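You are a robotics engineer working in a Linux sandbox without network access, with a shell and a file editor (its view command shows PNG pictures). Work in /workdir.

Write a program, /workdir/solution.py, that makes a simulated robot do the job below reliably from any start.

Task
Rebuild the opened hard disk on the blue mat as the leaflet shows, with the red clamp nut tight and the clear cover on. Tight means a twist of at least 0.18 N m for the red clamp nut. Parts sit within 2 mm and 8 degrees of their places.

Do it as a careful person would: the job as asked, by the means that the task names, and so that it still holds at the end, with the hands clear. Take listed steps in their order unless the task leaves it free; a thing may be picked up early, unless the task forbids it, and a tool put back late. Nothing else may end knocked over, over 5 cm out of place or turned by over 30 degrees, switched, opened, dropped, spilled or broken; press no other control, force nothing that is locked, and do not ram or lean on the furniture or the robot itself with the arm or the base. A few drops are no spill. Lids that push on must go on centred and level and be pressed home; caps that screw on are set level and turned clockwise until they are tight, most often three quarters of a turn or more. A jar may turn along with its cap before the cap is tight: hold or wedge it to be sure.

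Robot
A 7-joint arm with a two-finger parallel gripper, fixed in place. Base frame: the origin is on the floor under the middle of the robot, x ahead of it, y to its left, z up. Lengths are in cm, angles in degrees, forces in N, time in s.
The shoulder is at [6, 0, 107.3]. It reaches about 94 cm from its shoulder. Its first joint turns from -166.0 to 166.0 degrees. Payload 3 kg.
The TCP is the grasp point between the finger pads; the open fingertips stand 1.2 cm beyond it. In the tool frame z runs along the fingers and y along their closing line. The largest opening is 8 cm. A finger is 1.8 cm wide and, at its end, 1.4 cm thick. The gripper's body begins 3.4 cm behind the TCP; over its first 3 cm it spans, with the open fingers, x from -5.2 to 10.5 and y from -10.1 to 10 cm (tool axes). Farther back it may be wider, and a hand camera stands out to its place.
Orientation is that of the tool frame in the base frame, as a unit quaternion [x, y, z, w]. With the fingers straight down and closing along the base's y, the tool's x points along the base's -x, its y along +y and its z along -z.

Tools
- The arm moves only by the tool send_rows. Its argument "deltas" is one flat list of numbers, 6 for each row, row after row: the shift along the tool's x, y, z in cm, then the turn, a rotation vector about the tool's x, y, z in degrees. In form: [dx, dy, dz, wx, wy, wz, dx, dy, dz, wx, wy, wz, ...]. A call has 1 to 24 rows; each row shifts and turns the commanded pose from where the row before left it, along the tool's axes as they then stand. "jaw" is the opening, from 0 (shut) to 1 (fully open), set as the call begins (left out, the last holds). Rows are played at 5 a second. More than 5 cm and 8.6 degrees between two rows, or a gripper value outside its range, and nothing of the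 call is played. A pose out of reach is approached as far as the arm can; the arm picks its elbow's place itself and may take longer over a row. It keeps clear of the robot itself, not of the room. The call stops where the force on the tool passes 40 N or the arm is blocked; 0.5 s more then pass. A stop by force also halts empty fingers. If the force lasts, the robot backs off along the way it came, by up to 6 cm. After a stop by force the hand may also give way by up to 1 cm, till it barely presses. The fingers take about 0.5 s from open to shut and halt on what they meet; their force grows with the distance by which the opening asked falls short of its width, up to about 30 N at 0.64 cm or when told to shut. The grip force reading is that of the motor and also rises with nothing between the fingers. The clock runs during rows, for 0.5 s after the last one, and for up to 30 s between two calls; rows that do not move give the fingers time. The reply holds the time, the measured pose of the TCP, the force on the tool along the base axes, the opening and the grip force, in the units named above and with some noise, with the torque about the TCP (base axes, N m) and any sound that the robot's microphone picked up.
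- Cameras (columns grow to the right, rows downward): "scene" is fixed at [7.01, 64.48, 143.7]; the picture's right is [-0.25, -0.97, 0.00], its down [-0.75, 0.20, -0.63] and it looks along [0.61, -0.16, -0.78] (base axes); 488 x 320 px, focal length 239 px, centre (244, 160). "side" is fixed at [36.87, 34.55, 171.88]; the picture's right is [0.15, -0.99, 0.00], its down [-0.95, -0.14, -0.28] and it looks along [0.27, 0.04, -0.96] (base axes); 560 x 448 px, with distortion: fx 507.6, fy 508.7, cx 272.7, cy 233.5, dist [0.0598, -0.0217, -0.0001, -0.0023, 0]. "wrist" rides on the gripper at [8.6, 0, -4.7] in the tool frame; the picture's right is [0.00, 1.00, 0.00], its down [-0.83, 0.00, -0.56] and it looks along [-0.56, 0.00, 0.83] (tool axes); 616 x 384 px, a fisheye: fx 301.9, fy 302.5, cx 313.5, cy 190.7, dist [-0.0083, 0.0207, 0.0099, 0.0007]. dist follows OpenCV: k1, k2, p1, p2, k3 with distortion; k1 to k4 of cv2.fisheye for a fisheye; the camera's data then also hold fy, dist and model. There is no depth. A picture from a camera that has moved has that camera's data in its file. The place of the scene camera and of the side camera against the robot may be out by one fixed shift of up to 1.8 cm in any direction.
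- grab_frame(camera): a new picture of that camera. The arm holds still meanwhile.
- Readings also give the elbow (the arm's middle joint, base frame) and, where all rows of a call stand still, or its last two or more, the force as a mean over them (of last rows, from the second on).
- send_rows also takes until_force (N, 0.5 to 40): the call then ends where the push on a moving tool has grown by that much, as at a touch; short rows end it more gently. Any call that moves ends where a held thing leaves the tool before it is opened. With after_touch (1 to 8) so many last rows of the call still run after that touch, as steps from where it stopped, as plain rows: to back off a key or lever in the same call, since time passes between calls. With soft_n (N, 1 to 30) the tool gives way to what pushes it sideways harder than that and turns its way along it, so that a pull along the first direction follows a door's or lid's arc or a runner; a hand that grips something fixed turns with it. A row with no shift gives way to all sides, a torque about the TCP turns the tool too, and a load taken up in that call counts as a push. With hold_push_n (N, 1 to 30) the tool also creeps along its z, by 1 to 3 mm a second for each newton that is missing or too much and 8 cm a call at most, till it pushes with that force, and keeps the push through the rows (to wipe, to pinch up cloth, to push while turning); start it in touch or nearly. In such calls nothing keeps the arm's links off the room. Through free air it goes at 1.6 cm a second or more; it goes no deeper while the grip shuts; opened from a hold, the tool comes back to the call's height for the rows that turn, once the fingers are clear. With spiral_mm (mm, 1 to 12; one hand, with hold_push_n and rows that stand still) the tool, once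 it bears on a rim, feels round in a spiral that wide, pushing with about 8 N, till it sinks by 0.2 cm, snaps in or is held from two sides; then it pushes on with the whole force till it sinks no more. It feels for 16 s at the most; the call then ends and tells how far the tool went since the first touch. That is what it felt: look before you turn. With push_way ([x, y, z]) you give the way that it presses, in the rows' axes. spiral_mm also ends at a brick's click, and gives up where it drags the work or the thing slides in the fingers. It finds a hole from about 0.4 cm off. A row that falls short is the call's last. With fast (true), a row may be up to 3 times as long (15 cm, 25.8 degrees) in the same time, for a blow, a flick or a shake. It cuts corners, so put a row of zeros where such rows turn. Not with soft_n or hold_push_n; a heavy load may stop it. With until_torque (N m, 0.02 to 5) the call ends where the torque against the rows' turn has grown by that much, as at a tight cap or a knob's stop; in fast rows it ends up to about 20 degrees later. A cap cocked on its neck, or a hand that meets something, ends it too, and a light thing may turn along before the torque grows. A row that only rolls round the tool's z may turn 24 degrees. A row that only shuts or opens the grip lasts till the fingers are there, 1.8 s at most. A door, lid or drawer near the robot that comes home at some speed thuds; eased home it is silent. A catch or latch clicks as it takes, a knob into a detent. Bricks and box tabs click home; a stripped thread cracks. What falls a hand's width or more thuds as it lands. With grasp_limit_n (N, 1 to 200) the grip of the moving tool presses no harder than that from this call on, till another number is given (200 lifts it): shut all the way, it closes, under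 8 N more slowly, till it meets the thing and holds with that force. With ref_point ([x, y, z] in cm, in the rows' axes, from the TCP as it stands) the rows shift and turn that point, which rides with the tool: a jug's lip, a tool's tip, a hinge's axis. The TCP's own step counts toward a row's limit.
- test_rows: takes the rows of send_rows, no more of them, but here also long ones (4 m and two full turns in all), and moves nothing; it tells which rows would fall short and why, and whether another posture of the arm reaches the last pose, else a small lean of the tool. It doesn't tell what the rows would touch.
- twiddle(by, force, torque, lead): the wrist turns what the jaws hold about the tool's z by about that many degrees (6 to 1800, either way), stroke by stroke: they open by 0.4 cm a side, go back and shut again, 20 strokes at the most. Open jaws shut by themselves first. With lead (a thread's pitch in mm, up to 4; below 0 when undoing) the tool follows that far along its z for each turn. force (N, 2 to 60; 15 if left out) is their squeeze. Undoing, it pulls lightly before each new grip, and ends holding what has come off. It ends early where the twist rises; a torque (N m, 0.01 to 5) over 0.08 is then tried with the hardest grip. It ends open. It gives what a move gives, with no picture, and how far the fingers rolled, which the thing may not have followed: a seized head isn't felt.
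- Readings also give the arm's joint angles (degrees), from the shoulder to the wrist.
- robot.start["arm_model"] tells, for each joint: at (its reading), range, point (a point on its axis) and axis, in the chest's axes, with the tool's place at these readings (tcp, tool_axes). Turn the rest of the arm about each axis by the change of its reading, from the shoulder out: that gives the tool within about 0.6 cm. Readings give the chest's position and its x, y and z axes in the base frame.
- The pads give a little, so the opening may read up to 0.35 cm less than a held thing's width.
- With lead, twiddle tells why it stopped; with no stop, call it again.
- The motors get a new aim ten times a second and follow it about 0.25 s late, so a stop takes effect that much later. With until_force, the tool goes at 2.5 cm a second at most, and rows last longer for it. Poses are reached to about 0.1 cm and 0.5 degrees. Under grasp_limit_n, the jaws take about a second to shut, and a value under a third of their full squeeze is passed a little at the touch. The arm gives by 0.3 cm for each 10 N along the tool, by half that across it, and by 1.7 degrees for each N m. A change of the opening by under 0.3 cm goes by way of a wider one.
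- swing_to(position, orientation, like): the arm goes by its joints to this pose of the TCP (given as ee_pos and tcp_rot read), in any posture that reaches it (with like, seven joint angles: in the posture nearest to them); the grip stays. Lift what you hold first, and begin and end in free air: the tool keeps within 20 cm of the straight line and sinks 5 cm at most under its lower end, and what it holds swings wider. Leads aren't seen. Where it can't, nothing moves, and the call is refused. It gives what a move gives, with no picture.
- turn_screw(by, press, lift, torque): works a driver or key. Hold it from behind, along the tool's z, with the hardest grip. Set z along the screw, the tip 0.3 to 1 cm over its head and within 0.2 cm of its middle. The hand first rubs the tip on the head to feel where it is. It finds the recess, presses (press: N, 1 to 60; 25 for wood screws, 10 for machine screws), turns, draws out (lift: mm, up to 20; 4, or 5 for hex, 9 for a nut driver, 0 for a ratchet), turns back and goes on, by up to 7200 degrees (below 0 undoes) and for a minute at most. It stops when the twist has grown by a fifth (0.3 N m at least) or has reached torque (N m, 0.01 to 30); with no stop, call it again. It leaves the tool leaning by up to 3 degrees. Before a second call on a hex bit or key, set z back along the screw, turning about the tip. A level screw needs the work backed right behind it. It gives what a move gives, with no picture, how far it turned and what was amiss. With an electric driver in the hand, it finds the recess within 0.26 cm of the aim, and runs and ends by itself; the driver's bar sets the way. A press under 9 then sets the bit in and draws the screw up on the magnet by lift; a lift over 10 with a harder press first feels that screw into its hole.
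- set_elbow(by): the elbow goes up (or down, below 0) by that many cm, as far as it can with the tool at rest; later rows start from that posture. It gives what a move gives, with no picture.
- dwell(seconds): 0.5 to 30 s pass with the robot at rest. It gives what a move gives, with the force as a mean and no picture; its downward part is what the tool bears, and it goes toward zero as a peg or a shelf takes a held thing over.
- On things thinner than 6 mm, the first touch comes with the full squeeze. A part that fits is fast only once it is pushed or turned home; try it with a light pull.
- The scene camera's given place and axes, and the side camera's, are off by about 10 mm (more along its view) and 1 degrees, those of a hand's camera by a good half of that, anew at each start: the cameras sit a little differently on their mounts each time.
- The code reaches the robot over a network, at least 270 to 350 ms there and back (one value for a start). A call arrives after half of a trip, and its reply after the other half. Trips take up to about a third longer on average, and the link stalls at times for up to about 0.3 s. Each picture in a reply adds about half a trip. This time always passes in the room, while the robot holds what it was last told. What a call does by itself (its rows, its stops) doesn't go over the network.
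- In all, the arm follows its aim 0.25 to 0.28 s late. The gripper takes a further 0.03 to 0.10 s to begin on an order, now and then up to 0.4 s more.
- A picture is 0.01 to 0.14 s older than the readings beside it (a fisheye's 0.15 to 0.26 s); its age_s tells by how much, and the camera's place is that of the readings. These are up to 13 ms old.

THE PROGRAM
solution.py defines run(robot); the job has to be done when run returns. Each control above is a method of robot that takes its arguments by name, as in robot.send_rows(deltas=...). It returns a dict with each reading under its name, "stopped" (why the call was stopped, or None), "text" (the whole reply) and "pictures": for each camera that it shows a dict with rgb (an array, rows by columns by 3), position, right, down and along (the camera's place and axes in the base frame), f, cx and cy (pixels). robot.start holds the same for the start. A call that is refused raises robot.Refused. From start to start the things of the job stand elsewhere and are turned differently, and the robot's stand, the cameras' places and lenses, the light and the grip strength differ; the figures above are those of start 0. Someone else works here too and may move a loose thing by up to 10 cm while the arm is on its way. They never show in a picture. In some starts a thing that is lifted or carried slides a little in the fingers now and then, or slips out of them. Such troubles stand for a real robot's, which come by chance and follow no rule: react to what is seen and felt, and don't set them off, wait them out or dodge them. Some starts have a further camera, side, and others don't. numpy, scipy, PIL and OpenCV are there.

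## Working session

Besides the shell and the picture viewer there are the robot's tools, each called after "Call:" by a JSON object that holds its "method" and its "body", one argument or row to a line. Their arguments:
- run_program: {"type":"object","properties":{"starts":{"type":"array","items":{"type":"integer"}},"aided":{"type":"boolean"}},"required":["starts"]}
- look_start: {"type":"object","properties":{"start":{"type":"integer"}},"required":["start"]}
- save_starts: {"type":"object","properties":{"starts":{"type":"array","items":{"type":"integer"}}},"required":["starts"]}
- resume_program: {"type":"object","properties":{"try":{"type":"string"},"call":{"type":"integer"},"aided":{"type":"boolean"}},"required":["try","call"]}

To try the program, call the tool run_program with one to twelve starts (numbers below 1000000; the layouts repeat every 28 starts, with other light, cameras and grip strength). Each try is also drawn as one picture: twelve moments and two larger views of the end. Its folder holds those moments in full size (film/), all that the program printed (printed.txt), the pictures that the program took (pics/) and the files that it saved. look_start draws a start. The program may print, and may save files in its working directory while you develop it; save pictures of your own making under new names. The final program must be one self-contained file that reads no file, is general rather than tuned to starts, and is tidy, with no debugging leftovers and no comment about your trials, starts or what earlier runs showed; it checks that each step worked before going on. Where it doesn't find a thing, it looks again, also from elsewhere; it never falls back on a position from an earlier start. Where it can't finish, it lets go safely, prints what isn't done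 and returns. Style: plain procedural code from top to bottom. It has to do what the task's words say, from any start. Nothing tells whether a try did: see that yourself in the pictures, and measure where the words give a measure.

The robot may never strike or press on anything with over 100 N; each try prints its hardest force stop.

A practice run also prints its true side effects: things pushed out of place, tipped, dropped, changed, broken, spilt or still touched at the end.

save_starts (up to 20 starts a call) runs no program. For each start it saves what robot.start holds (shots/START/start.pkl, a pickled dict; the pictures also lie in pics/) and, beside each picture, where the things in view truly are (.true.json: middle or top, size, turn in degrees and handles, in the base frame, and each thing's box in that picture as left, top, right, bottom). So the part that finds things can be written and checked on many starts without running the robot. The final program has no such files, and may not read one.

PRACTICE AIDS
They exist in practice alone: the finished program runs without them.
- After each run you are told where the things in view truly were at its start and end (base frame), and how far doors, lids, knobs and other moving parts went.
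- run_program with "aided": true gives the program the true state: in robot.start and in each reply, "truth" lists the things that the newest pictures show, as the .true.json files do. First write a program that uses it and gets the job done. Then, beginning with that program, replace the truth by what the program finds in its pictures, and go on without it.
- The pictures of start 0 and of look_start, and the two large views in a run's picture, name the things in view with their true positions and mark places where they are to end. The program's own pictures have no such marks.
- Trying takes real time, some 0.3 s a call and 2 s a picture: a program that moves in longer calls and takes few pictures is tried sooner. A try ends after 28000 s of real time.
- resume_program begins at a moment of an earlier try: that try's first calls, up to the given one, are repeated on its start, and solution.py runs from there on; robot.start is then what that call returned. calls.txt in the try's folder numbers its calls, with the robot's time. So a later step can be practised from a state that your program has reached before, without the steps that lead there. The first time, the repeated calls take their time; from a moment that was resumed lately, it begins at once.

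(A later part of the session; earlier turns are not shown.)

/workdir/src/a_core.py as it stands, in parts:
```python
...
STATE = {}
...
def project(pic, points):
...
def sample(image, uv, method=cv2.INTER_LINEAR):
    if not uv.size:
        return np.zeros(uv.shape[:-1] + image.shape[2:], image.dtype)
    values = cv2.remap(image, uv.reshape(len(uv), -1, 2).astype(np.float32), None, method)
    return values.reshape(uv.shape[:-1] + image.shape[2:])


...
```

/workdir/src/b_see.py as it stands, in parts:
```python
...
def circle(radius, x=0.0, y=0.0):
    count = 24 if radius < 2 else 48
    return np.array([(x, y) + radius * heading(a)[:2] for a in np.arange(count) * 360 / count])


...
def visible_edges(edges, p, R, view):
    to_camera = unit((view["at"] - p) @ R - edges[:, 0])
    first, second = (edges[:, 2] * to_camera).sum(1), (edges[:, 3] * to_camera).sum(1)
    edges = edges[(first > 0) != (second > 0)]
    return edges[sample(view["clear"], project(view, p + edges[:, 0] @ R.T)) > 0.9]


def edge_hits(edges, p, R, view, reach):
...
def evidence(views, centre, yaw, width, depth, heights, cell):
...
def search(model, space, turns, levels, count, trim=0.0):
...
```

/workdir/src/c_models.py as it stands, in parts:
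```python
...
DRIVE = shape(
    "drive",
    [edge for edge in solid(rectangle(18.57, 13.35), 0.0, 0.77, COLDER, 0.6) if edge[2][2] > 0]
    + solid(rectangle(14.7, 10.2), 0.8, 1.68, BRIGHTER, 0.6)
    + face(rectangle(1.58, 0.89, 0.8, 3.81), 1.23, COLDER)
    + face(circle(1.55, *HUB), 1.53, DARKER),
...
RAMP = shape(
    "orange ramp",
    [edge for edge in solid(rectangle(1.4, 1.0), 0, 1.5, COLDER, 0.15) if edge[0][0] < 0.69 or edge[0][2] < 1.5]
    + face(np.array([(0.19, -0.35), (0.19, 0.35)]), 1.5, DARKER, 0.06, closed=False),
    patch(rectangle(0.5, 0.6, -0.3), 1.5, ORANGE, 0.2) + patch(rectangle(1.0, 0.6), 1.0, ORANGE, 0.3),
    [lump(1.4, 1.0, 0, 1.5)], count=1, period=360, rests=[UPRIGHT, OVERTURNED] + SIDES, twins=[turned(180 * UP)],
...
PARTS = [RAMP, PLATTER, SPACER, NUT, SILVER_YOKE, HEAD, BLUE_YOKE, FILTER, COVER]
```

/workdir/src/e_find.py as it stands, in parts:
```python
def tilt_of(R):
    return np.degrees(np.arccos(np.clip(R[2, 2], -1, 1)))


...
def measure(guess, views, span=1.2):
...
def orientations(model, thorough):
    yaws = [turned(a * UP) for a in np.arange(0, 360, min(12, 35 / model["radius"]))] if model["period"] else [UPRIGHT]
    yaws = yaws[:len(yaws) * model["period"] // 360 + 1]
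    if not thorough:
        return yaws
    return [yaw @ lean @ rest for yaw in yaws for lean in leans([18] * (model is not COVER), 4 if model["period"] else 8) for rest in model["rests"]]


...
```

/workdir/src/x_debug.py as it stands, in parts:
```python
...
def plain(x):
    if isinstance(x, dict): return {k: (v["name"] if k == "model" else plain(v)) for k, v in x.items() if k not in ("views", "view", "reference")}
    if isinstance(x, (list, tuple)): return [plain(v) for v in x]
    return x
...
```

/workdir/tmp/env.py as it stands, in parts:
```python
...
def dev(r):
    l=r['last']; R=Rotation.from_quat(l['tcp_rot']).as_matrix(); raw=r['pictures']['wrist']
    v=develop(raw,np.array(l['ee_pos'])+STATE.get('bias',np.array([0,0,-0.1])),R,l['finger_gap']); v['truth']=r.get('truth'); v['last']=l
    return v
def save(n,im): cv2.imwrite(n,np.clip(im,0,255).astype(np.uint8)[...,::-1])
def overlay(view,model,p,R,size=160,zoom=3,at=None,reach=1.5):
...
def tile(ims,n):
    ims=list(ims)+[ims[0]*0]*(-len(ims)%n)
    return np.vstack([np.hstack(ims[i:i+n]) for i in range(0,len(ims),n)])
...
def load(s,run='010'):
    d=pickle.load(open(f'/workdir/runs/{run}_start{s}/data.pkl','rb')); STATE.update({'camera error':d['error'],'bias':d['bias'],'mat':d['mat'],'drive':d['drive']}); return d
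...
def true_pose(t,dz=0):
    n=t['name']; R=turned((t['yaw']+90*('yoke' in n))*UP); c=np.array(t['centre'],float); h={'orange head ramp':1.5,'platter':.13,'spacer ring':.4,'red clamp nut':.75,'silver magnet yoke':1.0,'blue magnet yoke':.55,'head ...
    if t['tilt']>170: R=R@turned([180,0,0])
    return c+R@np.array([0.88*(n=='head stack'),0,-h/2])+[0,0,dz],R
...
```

```bash
cd /workdir; cut -c1-170 runs/011_start84/log.txt
```

```text
50 #28 p13 None: found  gap 7.98 F [-0.1 -0.2 0.1] 
90 #34 p16 orange ramp: inspected q 0.90*0.95 d [-0.01 0.02 0.01] r [0.0 0.0 1.6] gap 7.98 F [0.0 -0.2 0.2] 
97 #36 p17 orange ramp: hover q 0.93*1.00 d [-0.00 0.01 -0.00] r [-0.0 0.0 -0.1] gap 1.58 F [0.4 0.1 -0.0] 
104 #42 p18 orange ramp: gripped q 0.90*1.00 tool [-0.19 0.03 0.06 -0.04 -1.33 0.08] gap 0.97 F [-0.0 -0.0 0.0] 
110 #45 p19 orange ramp: carried q 0.90*0.98 tool [-0.12 0.01 0.02 0.09 -1.10 0.03] gap 0.97 F [0.1 0.3 -0.4] 
114 #47 p19 orange ramp: inserted [-0.02 0.03 0.01] gap 0.97 F [-0.9 0.6 0.5] 
116 #48 p19 orange ramp: released  gap 1.88 F [-0.0 0.0 0.2] 
123 #53 p21 orange ramp: seated q 0.89*1.00 d [0.00 0.02 0.01] r [-0.0 -0.0 0.7] gap 8.02 F [0.1 -0.2 -0.3] 
133 #59 p24 platter: inspected q 0.90*0.99 d [-0.01 -0.01 0.02] r [-0.0 -0.0 -0.0] gap 8.02 F [0.1 -0.1 -0.1] 
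150 #61 p25 platter: hover q 0.84*0.89 d [0.01 0.02 0.00] r [-0.0 -0.0 -0.0] gap 7.4 F [0.3 0.4 -0.2] 
155 #65 p26 platter: gripped q 0.67*0.99 tool [-0.04 0.01 0.04 -0.71 -0.96 -0.00] gap 6.33 F [-0.0 -0.1 -0.0] 
160 #68 p27 platter: carried q 0.90*0.96 tool [0.06 0.00 -0.02 0.19 0.30 -0.00] gap 6.33 F [-0.1 0.2 -0.1] 
172 #75 p27 platter: inserted [0.03 -0.04 0.09] gap 6.33 F [1.2 0.3 -1.1] 
173 #76 p27 platter: released  gap 7.02 F [-0.5 -0.4 0.1] 
181 #81 p29 platter: seated q 0.81*0.98 d [0.02 -0.02 -0.08] r [0.0 -0.0 0.0] gap 8.0 F [0.2 0.1 -0.1] 
194 #87 p32 spacer ring: inspected q 0.81*0.91 d [-0.00 -0.02 -0.02] r [0.0 0.0 -0.0] gap 8.0 F [0.4 -0.1 -0.0] 
200 #89 p33 spacer ring: hover q 0.88*0.92 d [0.01 0.00 -0.00] r [0.0 -0.0 0.0] gap 4.08 F [-0.2 0.2 -0.2] 
210 #97 p34 spacer ring: gripped q 0.81*1.00 tool [0.02 0.01 -0.08 -0.24 0.71 0.00] gap 2.79 F [-0.0 -0.1 -0.0] 
215 #100 p35 spacer ring: carried q 0.92*1.00 tool [0.01 -0.02 -0.07 -0.12 0.66 0.00] gap 2.79 F [-0.1 -0.0 -0.2] 
221 #102 p35 spacer ring: inserted [0.01 -0.04 -0.05] gap 2.79 F [-0.4 -0.5 0.1] 
222 #103 p35 spacer ring: released  gap 3.78 F [-0.1 0.1 0.0] 
230 #108 p37 spacer ring: seated q 0.46*0.63 d [0.05 0.00 0.00] r [-0.0 -0.0 -0.0] gap 8.01 F [-0.1 -0.0 0.1] 
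241 #114 p40 platter: inspected q 0.88*0.99 d [-0.02 -0.01 0.01] r [-0.0 -0.0 0.0] gap 8.01 F [-0.1 0.0 -0.0] 
250 #116 p41 platter: hover q 0.83*0.98 d [-0.00 0.00 0.00] r [-0.0 -0.0 0.0] gap 7.39 F [-0.2 -0.1 -0.6] 
256 #121 p42 platter: gripped q 0.69*1.00 tool [0.13 -0.00 -0.06 -1.22 -0.80 -0.00] gap 6.3 F [-0.1 -0.0 -0.2] 
261 #124 p43 platter: carried q 0.93*0.97 tool [0.08 0.01 -0.09 -0.46 -0.08 -0.00] gap 6.3 F [-0.3 0.3 -0.3] 
268 #127 p43 platter: inserted [-0.04 0.03 0.01] gap 6.3 F [-0.2 -1.2 -0.7] 
270 #128 p43 platter: released  gap 6.98 F [-0.0 -0.0 -0.1] 
277 #133 p45 platter: seated q 0.74*0.98 d [-0.01 -0.03 -0.01] r [-0.0 -0.0 -0.0] gap 8.01 F [0.0 -0.2 0.0] 
290 #139 p48 spacer ring: inspected q 0.83*0.95 d [-0.01 -0.01 -0.01] r [0.0 0.0 0.0] gap 8.01 F [0.2 -0.2 -0.2] 
299 #141 p49 spacer ring: hover q 0.85*0.88 d [-0.01 -0.00 -0.00] r [0.0 0.0 0.0] gap 3.83 F [-0.2 0.5 -0.2] 
308 #149 p50 spacer ring: gripped q 0.79*0.93 tool [0.02 0.01 0.01 0.06 0.21 -0.00] gap 2.8 F [0.0 0.0 0.0] 
313 #152 p51 spacer ring: carried q 0.89*0.99 tool [0.07 -0.00 -0.01 0.06 0.29 -0.00] gap 2.8 F [0.1 0.0 -0.3] 
322 #157 p51 spacer ring: inserted [0.05 0.04 0.08] gap 2.8 F [-1.0 -0.2 0.8] 
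323 #158 p51 spacer ring: released  gap 3.78 F [0.1 0.1 0.1] 
330 #163 p53 spacer ring: seated q 0.62*0.72 d [0.04 0.02 0.01] r [0.0 -0.0 -0.0] gap 8.02 F [0.0 -0.1 0.1] 
342 #169 p56 platter: inspected q 0.86*0.97 d [-0.03 -0.01 0.02] r [-0.0 -0.0 0.0] gap 8.02 F [0.4 0.2 0.1] 
348 #171 p57 platter: hover q 0.75*0.99 d [-0.01 -0.03 0.00] r [-0.0 -0.0 0.0] gap 7.41 F [0.1 0.3 -0.5] 
356 #178 p58 platter: gripped q 0.80*0.99 tool [0.07 0.00 -0.05 -0.19 -0.16 -0.00] gap 6.34 F [0.1 0.1 -0.0] 
362 #181 p59 platter: carried q 0.86*0.98 tool [0.05 0.01 -0.02 0.09 -0.14 0.00] gap 6.34 F [-0.0 -0.0 0.0] 
369 #185 p59 platter: inserted [0.04 0.02 0.10] gap 6.34 F [-0.2 0.9 0.0] 
370 #186 p59 platter: released  gap 7.43 F [0.1 -0.0 0.2] 
378 #191 p61 platter: seated q 0.77*0.99 d [0.01 0.03 0.00] r [-0.0 -0.0 0.0] gap 8.0 F [0.4 -0.1 -0.1] 
389 #197 p64 red clamp nut: inspected q 0.90*1.00 d [-0.01 -0.01 0.01] r [0.0 0.0 0.0] gap 8.0 F [-0.2 0.3 -0.0] 
394 #199 p65 red clamp nut: hover q 0.91*1.00 d [0.03 0.01 -0.00] r [0.0 0.0 -0.0] gap 3.84 F [0.0 -0.1 -0.3] 
403 #207 p66 red clamp nut: gripped q 0.88*1.00 tool [-0.06 0.00 -0.01 -0.48 -0.04 -0.00] gap 2.92 F [0.3 0.0 0.2] 
408 #210 p67 red clamp nut: carried q 0.74*1.00 tool [-0.14 0.02 0.06 -0.44 -0.58 -0.00] gap 2.93 F [0.4 0.2 0.1] 
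   #217 send_rows stopped: stopped in row 9: the force on the tool changed by as much as was asked; the commanded pose now lies on the row's line, as far along as the too
418 #217 p67 red clamp nut: inserted [0.03 -0.04 0.34] gap 2.92 F [0.1 -0.3 0.1] stopped in row 9: the force on the tool changed by as much as was asked; the commanded po
480 #218 p67 red clamp nut: twiddle  gap 4.51 F [-0.1 0.2 0.0] fingers rolled: 900.0 strokes: 7
507 #219 p67 red clamp nut: twiddle  gap 4.43 F [0.0 0.1 0.1] fingers rolled: 227.0 strokes: 4 stopped: the twist at the wrist rose to the torque asked for
507 #219 p67 red clamp nut: released  gap 4.43 F [0.0 0.1 0.1] fingers rolled: 227.0 strokes: 4 stopped: the twist at the wrist rose to the torque asked for
515 #224 p69 red clamp nut: seated q 0.78*1.00 d [0.01 -0.01 -0.01] r [0.0 -0.0 0.0] gap 8.01 F [0.2 -0.2 0.1] 
528 #230 p72 silver yoke: inspected q 0.81*0.93 d [-0.03 0.02 -0.02] r [0.0 -0.0 0.0] gap 8.01 F [0.0 0.1 0.0] 
533 #232 p73 silver yoke: hover q 0.80*0.60 d [-0.05 0.01 0.00] r [0.0 -0.0 -0.1] gap 5.49 F [0.0 -0.0 -0.3] 
541 #239 p74 silver yoke: gripped q 0.86*0.50 tool [-0.05 0.00 -0.01 -0.12 0.33 -0.03] gap 4.56 F [-0.0 0.1 0.1] 
546 #242 p75 silver yoke: carried q 0.85*0.40 tool [-0.05 -0.01 -0.01 -0.14 -0.37 -0.05] gap 4.56 F [0.1 0.4 -0.1] 
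556 #248 p75 silver yoke: inserted [-0.02 -0.03 0.01] gap 4.56 F [-0.1 0.2 -1.4] 
557 #249 p75 silver yoke: released  gap 5.19 F [0.3 0.3 -0.3] 
565 #254 p77 silver yoke: seated q 0.73*0.84 d [-0.03 -0.02 -0.04] r [-0.0 0.0 -0.1] gap 7.98 F [-0.0 0.0 -0.2] 
576 #260 p80 head stack: inspected q 0.81*0.91 d [-0.01 0.01 0.03] r [0.0 0.0 0.0] gap 7.98 F [0.3 0.1 -0.1] 
586 #263 p81 head stack: hover q 0.70*1.00 d [0.02 0.04 0.00] r [0.0 -0.0 -0.1] gap 2.46 F [-0.0 0.1 -0.2] 
595 #271 p82 head stack: gripped q 0.70*0.89 tool [0.09 -0.03 -0.09 -0.11 1.40 0.08] gap 1.55 F [0.1 -0.1 -0.0] 
600 #274 p83 head stack: carried q 0.57*0.64 tool [0.47 -0.04 -0.31 -0.03 2.48 0.03] gap 1.55 F [0.0 0.2 -0.2] 
   #280 send_rows stopped: stopped in row 4: the force on the tool changed by as much as was asked; the commanded pose now lies on the row's line, as far along as the too
608 #280 p83 head stack: inserted [0.01 0.03 1.98] gap 1.54 F [-0.1 0.5 -0.1] stopped in row 4: the force on the tool changed by as much as was asked; the commanded pose 
610 #281 p83 head stack: released  gap 2.13 F [0.3 -0.1 -0.0] 
617 #286 p85 head stack: seated q 0.33*0.49 d [0.11 0.17 0.23] r [-0.0 -0.0 -1.8] gap 7.99 F [0.1 0.2 -0.2] 
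628 #292 p88 blue yoke: inspected q 0.79*0.96 d [-0.04 0.03 -0.01] r [-0.0 0.0 0.2] gap 7.99 F [0.0 0.0 0.4] 
637 #295 p89 blue yoke: hover q 0.96*1.00 d [0.01 -0.01 0.00] r [-0.0 -0.0 -0.0] gap 5.48 F [0.2 -0.1 -0.3] 
643 #300 p90 blue yoke: gripped q 0.92*1.00 tool [-0.00 -0.01 -0.01 -0.14 -0.15 -0.00] gap 4.58 F [-0.0 0.1 -0.2] 
648 #303 p91 blue yoke: carried q 0.90*1.00 tool [0.06 0.00 -0.02 -0.12 0.03 0.02] gap 4.58 F [-0.3 -0.2 -0.8] 
   #310 send_rows stopped: stopped in row 9: the force on the tool changed by as much as was asked; the commanded pose now lies on the row's line, as far along as the too
658 #310 p91 blue yoke: inserted [0.01 -0.03 0.42] gap 4.58 F [0.4 1.3 0.6] stopped in row 9: the force on the tool changed by as much as was asked; the commanded pose no
659 #311 p91 blue yoke: released  gap 5.16 F [0.3 -0.2 -0.0] 
666 #316 p93 blue yoke: seated q 0.82*1.00 d [-0.04 0.03 0.42] r [8.4 0.2 0.2] gap 7.94 F [0.1 0.0 -0.1] 
679 #322 p96 white filter: inspected q 0.80*1.00 d [-0.02 0.01 -0.03] r [0.0 -0.0 0.7] gap 7.94 F [0.3 0.1 -0.3] 
685 #324 p97 white filter: hover q 0.76*1.00 d [0.03 0.04 -0.00] r [-0.0 0.0 0.0] gap 3.46 F [0.2 0.2 -0.3] 
694 #332 p98 white filter: gripped q 0.82*0.85 tool [-0.22 -0.00 -0.09 -0.14 0.49 -0.02] gap 2.54 F [0.2 0.0 0.1] 
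700 #335 p99 white filter: carried q 0.62*0.32 tool [-0.09 -0.00 -0.23 0.15 -7.62 -0.02] gap 2.54 F [-0.1 0.0 -0.5] 
705 #339 p99 white filter: inserted [-0.04 -0.02 0.05] gap 2.54 F [-2.6 -0.6 2.7] 
706 #340 p99 white filter: released  gap 3.49 F [-2.6 -0.4 2.9] 
714 #345 p101 white filter: seated q 0.83*1.00 d [-0.02 -0.02 0.02] r [0.0 -0.0 -0.8] gap 8.02 F [-0.1 0.2 -0.2] 
724 #351 p104 clear cover: inspected q 0.67*0.92 d [-0.02 -0.01 0.02] r [0.0 0.0 -0.1] gap 8.02 F [-0.1 0.3 -0.1] 
733 #353 p105 clear cover: hover q 0.56*1.00 d [-0.02 0.02 0.00] r [-0.0 0.0 -0.0] gap 3.17 F [0.2 -0.3 -0.2] 
742 #360 p106 clear cover: gripped q 0.45*0.94 tool [-0.03 -0.00 -0.12 0.20 -1.36 0.28] gap 2.17 F [0.0 0.1 0.2] 
748 #363 p107 clear cover: carried q 0.42*0.79 tool [-0.10 0.01 -0.14 0.06 -2.89 1.04] gap 2.17 F [0.1 0.1 -0.9] 
   #370 send_rows stopped: stopped in row 16: the force on the tool changed by as much as was asked; the commanded pose now lies on the row's line, as far along as the to
759 #370 p107 clear cover: inserted [0.06 -0.01 -0.08] gap 2.17 F [-0.2 0.5 -0.2] stopped in row 16: the force on the tool changed by as much as was asked; the commanded 
760 #371 p107 clear cover: released  gap 3.07 F [0.0 0.0 -0.1] 
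768 #376 p109 clear cover: seated q 0.48*0.60 d [0.03 0.05 -0.06] r [-0.0 -0.0 -0.2] gap 8.0 F [0.1 0.3 0.6] 
```

View /workdir/runs/011_start84/film.png

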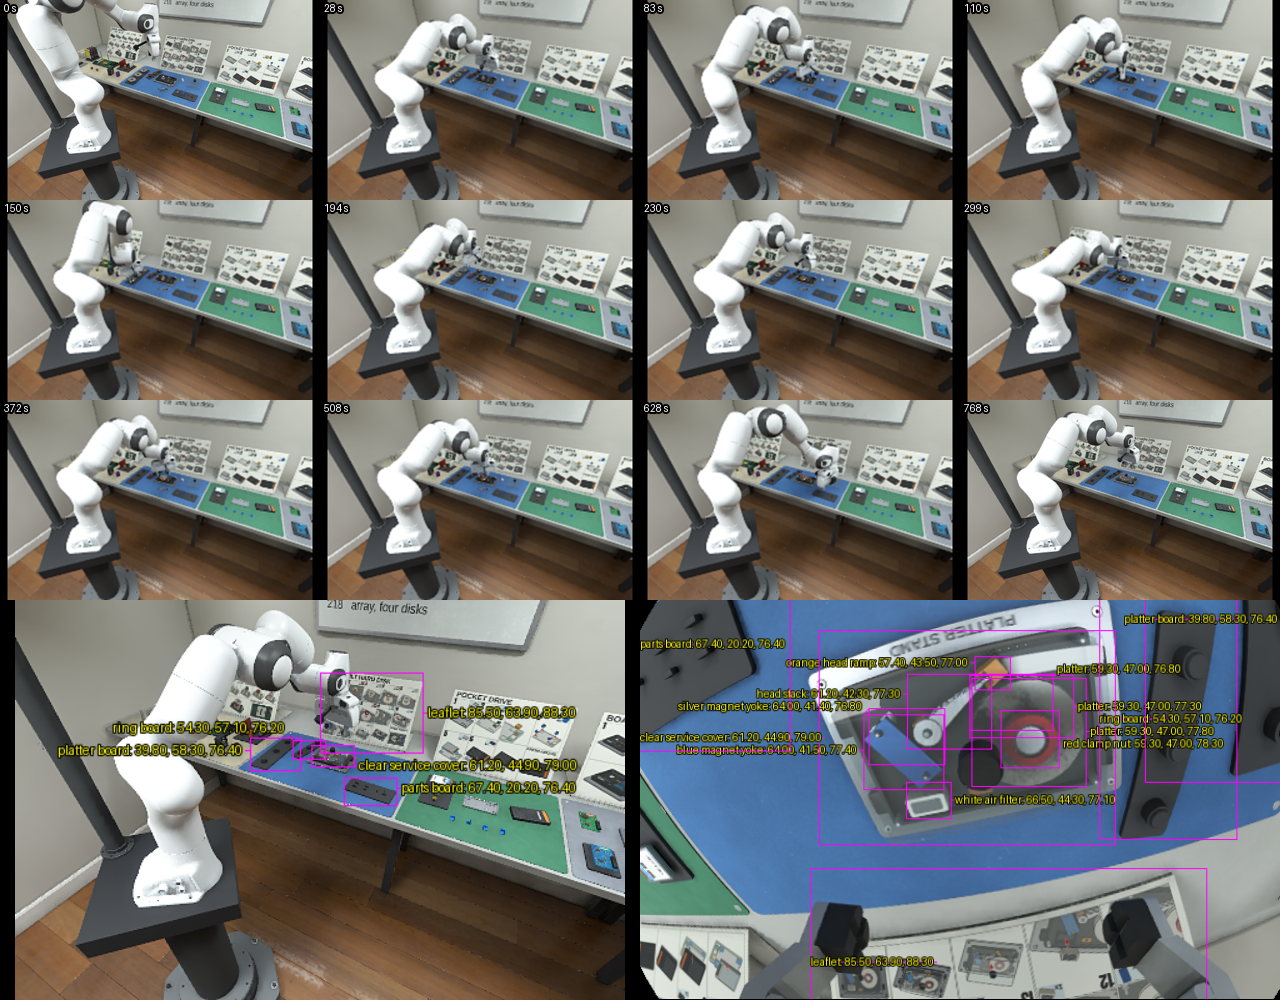

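```bash
cd /workdir; for s in 85 86 90; do echo == $s; egrep -v 'inspected|hover|released|twiddle|found|seated q 0.[7-9]' runs/011_start$s/log.txt | sed 's/stopped in row.*//; s/ gap / g/' | egrep -v 'send_rows stopped: $' | cut -c1-130 | awk '!/gripped/'; done
```

```text
== 85
129 #49 p21 platter: carried q 0.76*1.00 tool [-0.02 0.03 0.09 -0.18 -0.59 0.00] g6.38 F [0.1 -0.2 -0.2] 
139 #55 p21 platter: inserted [0.07 0.01 0.05] g6.38 F [0.7 -1.0 0.9] 
177 #76 p29 spacer ring: carried q 0.88*0.98 tool [0.06 0.04 0.06 -0.01 0.53 0.00] g2.81 F [0.4 0.1 -0.3] 
186 #81 p29 spacer ring: inserted [0.00 0.03 -0.02] g2.81 F [0.2 0.1 0.7] 
196 #87 p31 spacer ring: seated q 0.49*0.63 d [-0.00 -0.02 0.00] r [0.0 -0.0 0.0] g8.02 F [-0.2 -0.1 0.0] 
229 #106 p37 platter: carried q 0.87*1.00 tool [0.09 0.01 -0.15 -0.31 0.08 0.00] g6.37 F [-0.1 -0.5 -0.3] 
240 #113 p37 platter: inserted [0.01 -0.02 0.04] g6.37 F [1.1 3.5 0.7] 
282 #138 p45 spacer ring: carried q 0.86*0.98 tool [-0.00 0.03 -0.07 0.09 1.08 -0.00] g2.8 F [-0.0 -0.1 -0.2] 
290 #143 p45 spacer ring: inserted [0.04 -0.03 0.06] g2.8 F [-0.3 0.0 0.8] 
299 #149 p47 spacer ring: seated q 0.60*0.69 d [0.01 -0.01 0.03] r [0.0 -0.0 0.0] g7.99 F [0.1 -0.3 0.2] 
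330 #168 p53 platter: carried q 0.81*1.00 tool [0.01 0.02 -0.00 -0.38 0.00 0.00] g6.37 F [0.1 -0.0 -0.2] 
341 #175 p53 platter: inserted [0.04 -0.06 0.04] g6.37 F [1.1 -1.0 1.6] 
380 #200 p61 red clamp nut: carried q 0.70*1.00 tool [-0.14 0.02 0.01 -0.25 -0.06 -0.00] g2.95 F [-0.1 0.0 0.3] 
389 #206 p61 red clamp nut: inserted [0.05 -0.00 0.31] g2.95 F [-0.3 -0.4 -0.3] 
515 #232 p69 silver yoke: carried q 0.83*0.43 tool [-0.10 0.00 -0.05 -0.12 -1.16 -0.01] g4.6 F [0.1 0.0 -0.6] 
520 #234 p69 silver yoke: inserted [-0.02 -0.01 -0.00] g4.6 F [-0.6 -0.2 -0.2] 
562 #257 p77 head stack: carried q 0.59*0.52 tool [0.19 -0.00 -0.15 0.45 0.26 0.23] g1.55 F [-0.1 0.3 -0.4] 
571 #264 p77 head stack: inserted [-0.04 0.05 1.81] g1.55 F [-0.2 1.1 0.4] 
581 #270 p79 head stack: seated q 0.28*0.63 d [-0.02 -0.03 -0.19] r [-0.0 -0.0 0.0] g8.0 F [0.1 -0.0 -0.1] 
614 #289 p85 blue yoke: carried q 0.84*1.00 tool [0.10 0.01 0.05 0.94 -0.43 -0.16] g4.54 F [0.1 0.2 -0.8] 
624 #296 p85 blue yoke: inserted [0.09 -0.06 0.61] g4.54 F [0.2 -0.2 0.2] 
633 #302 p87 blue yoke: seated q 0.47*0.00 d [-0.01 -0.00 -0.26] r [-0.0 0.0 0.6] g7.97 F [0.0 -0.3 0.1] 
642 #308 p90 white filter: no plan  g7.97 F [0.1 0.5 -0.1] 
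682 #329 p98 clear cover: carried q 0.30*0.76 tool [-0.12 -0.00 0.01 0.29 -2.17 -0.74] g2.12 F [-0.1 -0.2 -1.6] 
692 #336 p98 clear cover: inserted [0.00 0.04 0.37] g2.15 F [0.6 -0.4 1.0] 
701 #342 p100 clear cover: seated q 0.36*0.65 d [-0.09 -0.00 0.28] r [0.0 -0.0 1.2] g8.0 F [-0.0 -0.1 0.0] 
== 86
134 #51 p21 platter: carried q 0.83*1.00 tool [0.10 0.01 -0.15 0.07 0.58 0.00] g6.36 F [0.2 0.2 -0.2] 
142 #55 p21 platter: inserted [0.09 0.00 1.31] g6.36 F [0.0 -0.1 0.2] 
184 #80 p29 spacer ring: carried q 0.88*1.00 tool [0.04 0.02 -0.09 0.53 0.61 -0.00] g2.81 F [0.1 0.1 -0.3] 
194 #87 p29 spacer ring: inserted [0.02 0.00 1.19] g2.81 F [0.2 0.0 0.5] 
203 #93 p31 spacer ring: seated q 0.49*0.62 d [-0.01 -0.02 -0.01] r [0.0 -0.0 0.0] g8.01 F [-0.1 0.3 -0.3] 
239 #112 p37 platter: carried q 0.90*1.00 tool [0.06 0.01 -0.11 0.06 0.04 0.00] g6.34 F [0.1 0.1 0.1] 
250 #119 p37 platter: inserted [0.04 -0.01 -0.02] g6.34 F [-0.9 0.4 -0.4] 
293 #144 p45 spacer ring: carried q 0.84*1.00 tool [0.00 0.01 0.01 0.35 0.65 -0.00] g2.78 F [0.1 -0.1 -0.2] 
303 #151 p45 spacer ring: inserted [0.05 -0.03 -0.03] g2.78 F [-2.7 0.0 0.0] 
312 #157 p47 spacer ring: seated q 0.60*0.70 d [0.00 0.00 0.01] r [0.0 -0.0 0.0] g7.97 F [-0.4 0.1 -0.1] 
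345 #176 p53 platter: carried q 0.89*1.00 tool [-0.00 0.00 -0.07 -0.53 0.22 0.00] g6.37 F [0.0 -0.0 -0.1] 
353 #180 p53 platter: inserted [0.04 -0.05 0.11] g6.37 F [-1.5 1.6 -0.2] 
392 #204 p61 red clamp nut: carried q 0.67*1.00 tool [-0.07 -0.01 0.03 -0.26 0.32 0.00] g2.9 F [0.1 0.1 -0.4] 
400 #209 p61 red clamp nut: inserted [0.01 -0.03 0.36] g2.9 F [0.0 0.7 -0.3] 
529 #235 p69 silver yoke: carried q 0.86*0.38 tool [-0.14 0.02 -0.01 -0.08 -0.60 0.04] g4.59 F [-0.2 0.0 -0.1] 
540 #242 p69 silver yoke: inserted [0.02 0.03 0.01] g4.59 F [0.7 -0.2 0.6] 
588 #266 p77 head stack: carried q 0.62*0.70 tool [0.39 -0.01 -0.19 -0.22 1.36 0.13] g1.53 F [-0.2 0.1 -0.1] 
597 #273 p77 head stack: inserted [0.06 0.03 1.90] g1.53 F [-0.8 0.0 0.2] 
606 #279 p79 head stack: seated q 0.26*0.46 d [0.09 0.11 -0.23] r [0.0 -0.0 0.3] g7.99 F [0.2 -0.0 0.0] 
635 #298 p85 blue yoke: carried q 0.90*1.00 tool [-0.01 0.01 0.07 -0.24 2.37 0.02] g4.55 F [0.4 -0.2 -0.4] 
645 #305 p85 blue yoke: inserted [0.02 -0.01 -0.07] g4.55 F [1.0 -0.1 -0.6] 
688 #328 p93 white filter: carried q 0.74*0.42 tool [-0.02 -0.01 -0.04 -0.11 -1.84 0.03] g2.56 F [0.0 0.1 -0.5] 
692 #331 p93 white filter: inserted [-0.02 -0.00 -0.06] g2.56 F [0.1 0.6 -0.2] 
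737 #354 p101 clear cover: carried q 0.31*0.70 tool [-0.11 -0.01 0.01 0.43 -2.53 -1.19] g2.12 F [0.3 -0.0 -1.1] 
748 #361 p101 clear cover: inserted [-0.03 0.06 0.06] g2.12 F [0.9 -0.2 0.7] 
757 #367 p103 clear cover: seated q 0.40*0.50 d [-0.05 0.06 -0.03] r [0.0 -0.0 -0.3] g7.96 F [0.2 0.1 0.2] 
== 90
114 #46 p19 orange ramp: carried q 0.88*0.97 tool [-0.08 0.01 0.02 -0.03 -0.05 0.04] g0.97 F [-0.3 0.1 -0.4] 
123 #53 p19 orange ramp: inserted [-0.01 -0.00 -0.03] g0.97 F [-0.3 0.8 -0.2] 
173 #78 p27 platter: carried q 0.82*1.00 tool [0.13 0.04 0.03 0.01 0.20 -0.00] g6.34 F [-0.1 0.3 -0.3] 
180 #81 p27 platter: inserted [-0.02 -0.01 -0.04] g6.34 F [0.4 -0.2 -0.1] 
223 #106 p35 spacer ring: carried q 0.89*0.97 tool [0.09 0.03 0.01 -0.18 0.69 0.00] g2.81 F [-0.1 0.2 0.1] 
234 #113 p35 spacer ring: inserted [0.00 0.06 0.29] g2.81 F [1.6 2.3 1.0] 
243 #119 p37 spacer ring: seated q 0.46*0.63 d [-0.02 0.03 -0.03] r [0.0 -0.0 -0.0] g7.97 F [0.2 -0.0 -0.3] 
278 #138 p43 platter: carried q 0.87*1.00 tool [0.09 -0.02 -0.13 0.54 0.05 -0.00] g6.33 F [0.1 -0.1 -0.6] 
288 #145 p43 platter: inserted [-0.01 0.00 0.04] g6.33 F [0.5 0.7 -0.4] 
331 #170 p51 spacer ring: carried q 0.87*0.99 tool [0.02 -0.00 -0.03 -0.19 0.95 0.00] g2.8 F [-0.3 -0.3 0.0] 
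341 #177 p51 spacer ring: inserted [0.02 -0.06 -0.05] g2.8 F [0.2 0.0 -0.4] 
350 #183 p53 spacer ring: seated q 0.58*0.70 d [0.01 -0.01 0.01] r [0.0 -0.0 0.0] g7.96 F [0.1 -0.1 0.3] 
384 #202 p59 platter: carried q 0.73*1.00 tool [0.03 0.06 -0.05 -0.81 0.15 0.00] g6.33 F [-0.1 -0.0 0.1] 
392 #207 p59 platter: inserted [-0.01 -0.02 0.11] g6.33 F [0.9 2.2 1.3] 
400 #213 p61 platter: seated q 0.59*1.00 d [-0.01 0.01 -0.04] r [0.0 -0.0 -0.0] g7.96 F [-0.0 -0.2 -0.1] 
431 #232 p67 red clamp nut: carried q 0.73*1.00 tool [-0.17 0.01 0.01 -0.04 0.14 -0.00] g2.93 F [0.1 0.2 0.2] 
439 #237 p67 red clamp nut: inserted [0.02 -0.07 0.30] g2.93 F [-1.5 -3.2 1.2] 
564 #263 p75 silver yoke: carried q 0.78*0.44 tool [-0.06 0.01 -0.01 0.43 -1.08 -0.09] g4.57 F [0.2 0.2 -0.5] 
576 #270 p75 silver yoke: inserted [0.03 -0.00 0.01] g4.57 F [-1.0 0.7 0.4] 
585 #276 p77 silver yoke: seated q 0.68*0.79 d [-0.02 -0.01 -0.01] r [-0.0 -0.0 0.1] g7.96 F [-0.1 -0.3 -0.1] 
622 #296 p83 head stack: carried q 0.80*0.78 tool [-0.08 -0.01 0.16 -0.14 -0.09 -0.02] g1.52 F [0.2 0.1 -0.2] 
632 #301 p83 head stack: inserted [0.05 0.04 0.11] g1.52 F [-0.3 0.2 -0.1] 
676 #327 p91 blue yoke: carried q 0.90*1.00 tool [0.10 0.00 -0.05 0.59 0.25 -0.09] g4.54 F [0.1 0.0 -0.4] 
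684 #333 p91 blue yoke: inserted [-0.01 -0.03 0.08] g4.54 F [-0.3 -0.2 -0.8] 
722 #354 p99 white filter: carried q 0.62*0.45 tool [0.18 0.00 -0.17 0.06 -3.61 0.03] g2.49 F [0.2 0.1 -0.6] 
731 #361 p99 white filter: inserted [-0.06 0.07 0.26] g2.49 F [-2.2 -0.3 7.7] 
774 #386 p107 clear cover: carried q 0.31*0.73 tool [-0.15 0.00 -0.04 0.31 -2.23 -1.07] g2.14 F [0.1 0.6 -1.3] 
785 #393 p107 clear cover: inserted [-0.03 -0.01 0.01] g2.14 F [-0.3 -0.5 -0.3] 
794 #399 p109 clear cover: seated q 0.43*0.63 d [-0.05 -0.01 -0.03] r [0.0 -0.0 0.1] g8.0 F [-0.3 0.3 0.0] 
```

```bash
cd /workdir; cat >> tmp/env.py <<'E'
NAMES={m['name']:m for m in PARTS+[DRIVE]}
def revive(x):
    if isinstance(x,dict): return {k:(NAMES[v] if k=='model' else revive(v)) for k,v in x.items()}
    if isinstance(x,list): return [revive(v) for v in x]
    return x
def runlog(name):
    d=pickle.load(open(glob.glob(f'/workdir/runs/*{name}/data.pkl')[-1] if '/' not in name else name,'rb')); STATE.update(revive(d['state'])); return revive(d['log'])
def pic(e):
    raw=dict(e['raw']); raw['rgb']=cv2.imdecode(raw['rgb'],1); return dev(dict(last=e['last'],pictures=dict(wrist=raw),truth=e['truth']))
def pics(L): return [e for e in L if 'raw' in e]
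def events(L,tag,step=None):
    last=None
    for e in L:
        if 'raw' in e: last=e
        elif e['tag']==tag and (step is None or step in e['step']): yield e,last
def held_pose(v,grip):
    p,R=v['tool']; return p-R@grip['R'].T@grip['p'],R@grip['R'].T
def crop(v,model,p,R,box=(200,230,430,384),zoom=2):
    im=cv2.resize(255*(np.clip(v['rgb'][box[1]:box[3],box[0]:box[2]],0,255)/255)**0.8,None,fx=zoom,fy=zoom,interpolation=cv2.INTER_CUBIC)
    if model is None: return im
    e=visible_edges(model['edges'],p,R,v)
    if len(e):
        h,a,w,o=edge_hits(e,p,R,v,1.5)
        for uv,ww,oo in zip(project(v,p+e[:,0]@R.T),w,o):
            x,y=(uv-box[:2]+0.5)*zoom-0.5; cv2.circle(im,(int(round(x)),int(round(y))),1,(0,255,0) if ww>0.3 and oo<0.8 else (255,0,255),-1)
    return im
E
sed -i 's/^def log(tag.*/&/' src/x_debug.py; cat > tmp/v5.py <<'E'
exec(open('/workdir/tmp/env.py').read())
ims=[]
for run,names in (('011_start84',('ramp','nut','head','filter')),('011_start86',('head','silver')),('011_start90',('head','filter'))):
    L=runlog(run)
    for n in names:
        for tag in ('gripped','carried'):
            e,pe=next(events(L,tag,n)); v=pic(pe); ims.append(crop(v,NAMES[e['step']],*held_pose(v,e['items'][1]),box=(220,230,410,384)))
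save('tmp/a.png',tile(ims,4))
E
python3 tmp/v5.py
```

```text
Traceback (most recent call last):
  File "/workdir/tmp/v5.py", line 4, in <module>
    L=runlog(run)
  File "<string>", line 76, in runlog
  File "<string>", line 73, in revive
  File "<string>", line 72, in revive
  File "<string>", line 72, in revive
KeyError: 'fisheye'
```

View /workdir/tmp/a.png

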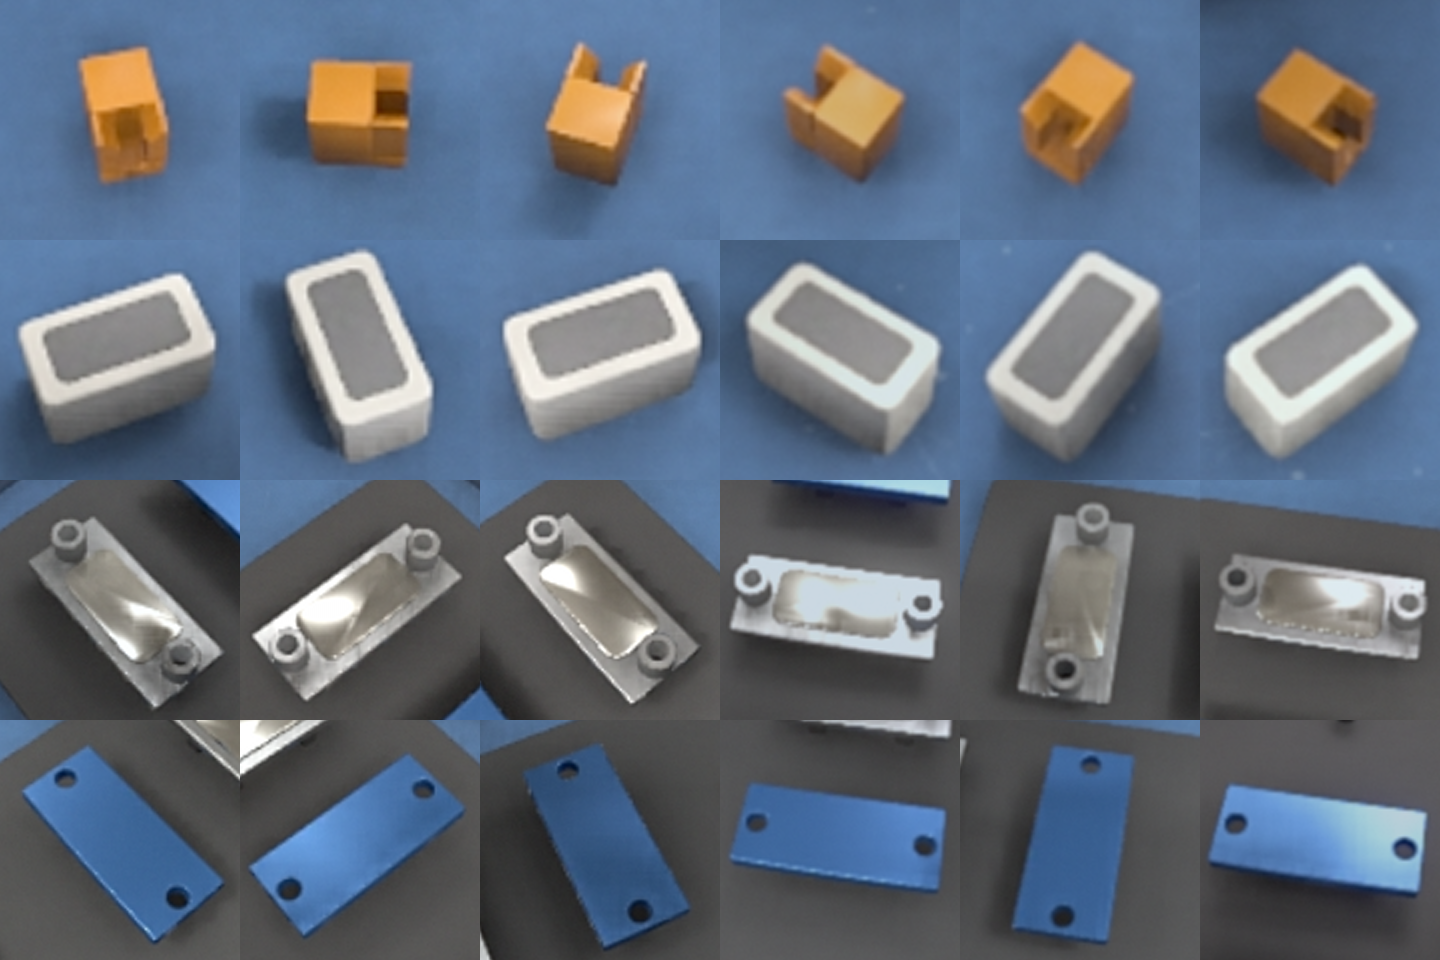

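```bash
cd /workdir; sed -i "s/NAMES\[v\] if k=='model' else/NAMES.get(v,v) if k=='model' else/" tmp/env.py; sed -i 's/(v\["name"\] if k == "model" else plain(v))/(v["name"] if k == "model" and isinstance(v, dict) else plain(v))/' src/x_debug.py; python3 tmp/v5.py && echo ok
```

```text
ok
```

View /workdir/tmp/a.png

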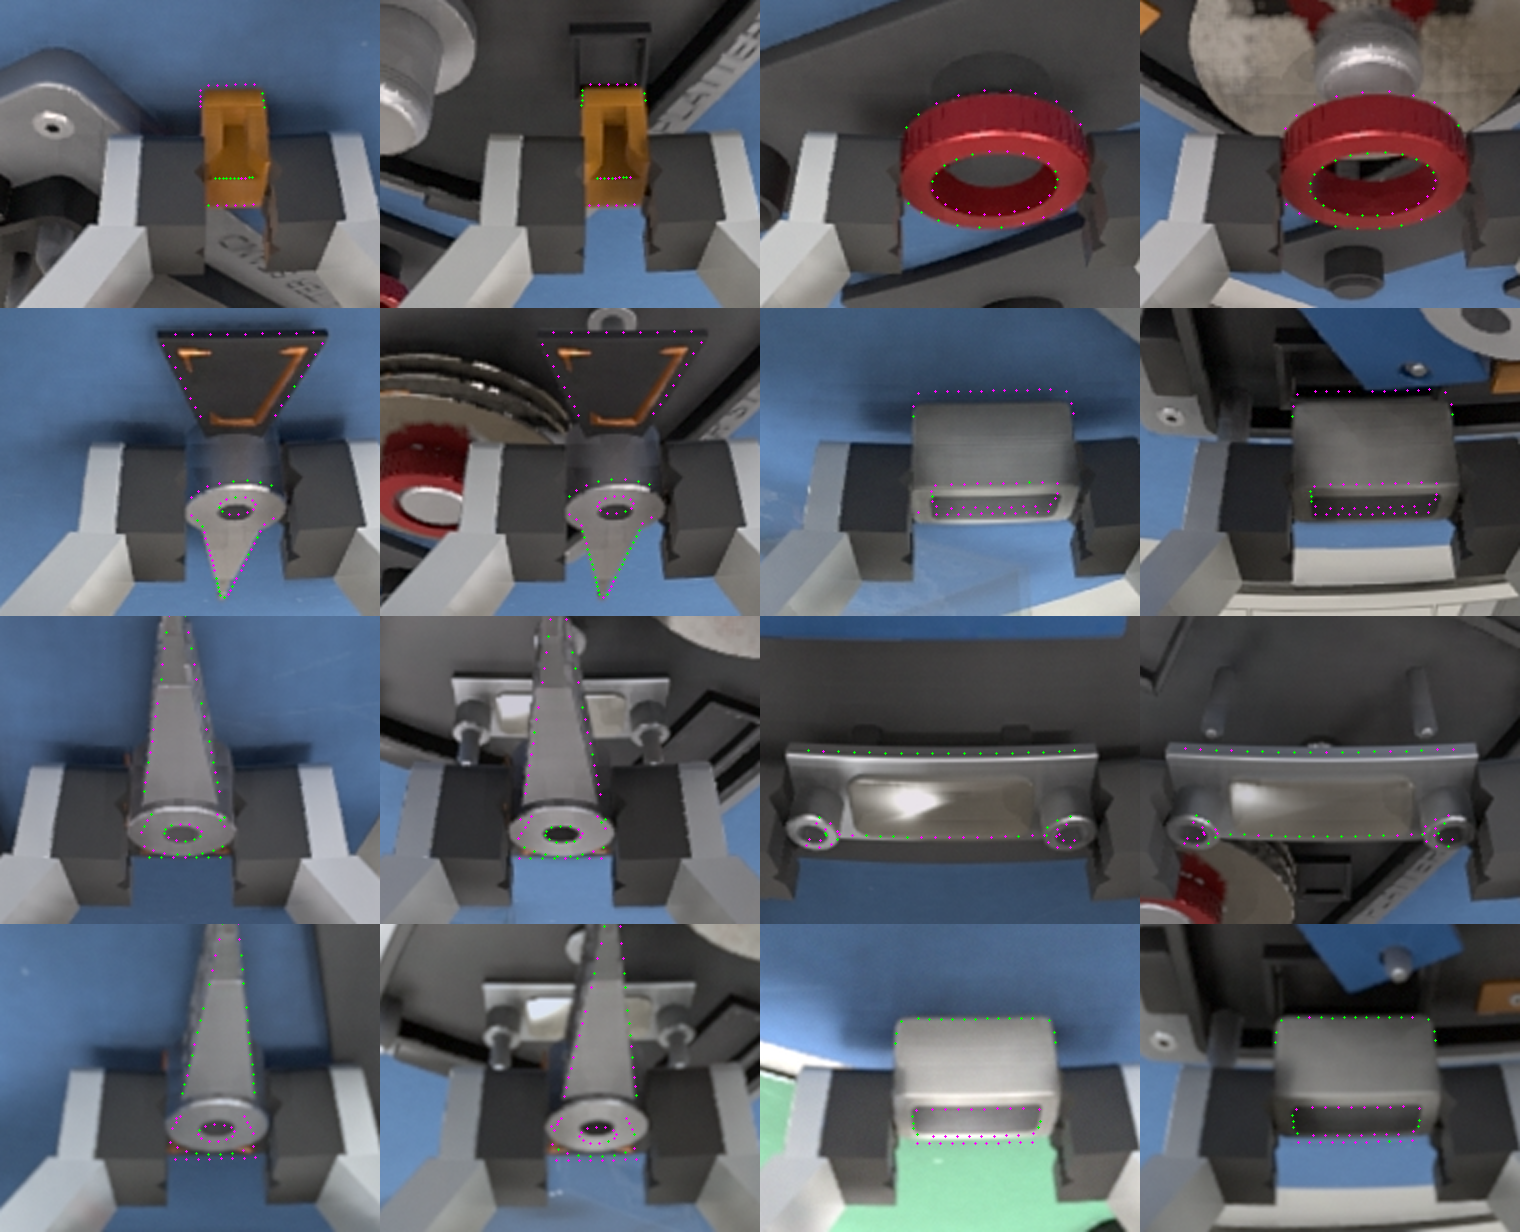

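```bash
cd /workdir; cat > tmp/t13.py <<'E'
exec(open('/workdir/tmp/env.py').read())
ims=[]
for run in ('011_start85','011_start86'):
    L=runlog(run); P=pics(L); V=[pic(e) for e in P[:14]]; STATE['fitted']=[]
    for i,e in enumerate(P[:14]): print(i,[t['centre'] for t in e['truth'] if 'ramp' in t['name']],end=' ')
    t=[t for e in P[:14] for t in e['truth'] if 'ramp' in t['name']][-1]; p,R=true_pose(t); g=STATE['mat']['p'][2]
    space=evidence(V,p,STATE['mat']['yaw'],10,10,g+np.arange(-0.3,4.7,0.3),0.2)
    F=search(RAMP,space,orientations(RAMP,False),g+np.array([-.1,2.5]),2); print('\n',[(f['p']-p,f['score']) for f in F])
    m=measure(F[0],V); print(m['p']-p,m['support'],m['colour'],tilt_of(m['R']))
    for v in V:
        if sample(v['clear'],project(v,p[None]))[0]>0.9: ims.append(overlay(v,RAMP,m['p'],m['R'],size=50,zoom=4))
save('tmp/a.png',tile(ims,7))
E
python3 tmp/t13.py
```

```text
0 [[58.0, 10.7, 75.9]] 1 [[58.0, 10.7, 75.9]] 2 [[58.0, 10.7, 75.9]] 3 [[58.0, 10.7, 75.9]] 4 [[58.0, 10.7, 75.9]] 5 [[58.0, 10.7, 75.9]] 6 [[58.0, 10.7, 75.9]] 7 [[58.0, 10.7, 75.9]] 8 [[58.0, 10.7, 75.9]] 9 [[58.0, 10.7, 75.9]] 10 [[58.0, 10.7, 75.9]] 11 [[58.0, 10.7, 75.9]] 12 [[58.0, 10.7, 75.9]] 13 [[58.0, 10.7, 75.9]] 
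 [(array([ 0.  ,  0.  , -0.04]), 0.23750030994415283), (array([-0.28,  0.85, -0.04]), 0.1165502592921257)]
[ 0.02 -0.04 -0.11] 0.9437229437229437 0.30718517 1.7075472925031877e-06
0 [[65.8, 25.3, 75.9]] 1 [[65.8, 25.3, 75.9]] 2 [[65.8, 25.3, 75.9]] 3 [[65.8, 25.3, 75.9]] 4 [[65.8, 25.3, 75.9]] 5 [[65.8, 25.3, 75.9]] 6 [[65.8, 25.3, 75.9]] 7 [[65.8, 25.3, 75.9]] 8 [[65.8, 25.3, 75.9]] 9 [[65.8, 25.3, 75.9]] 10 [[65.8, 25.3, 75.9]] 11 [[65.8, 25.3, 75.9]] 12 [[65.8, 25.3, 75.9]] 13 [[65.8, 25.3, 75.9]] 
 [(array([ 0.  ,  0.  , -0.02]), 0.13463906943798065), (array([-0.71,  0.71,  0.28]), 0.05872795730829239)]
[-0.02 -0.06 -0.02] 0.9373424526055653 0.22964208 1.4787793334710982e-06
```

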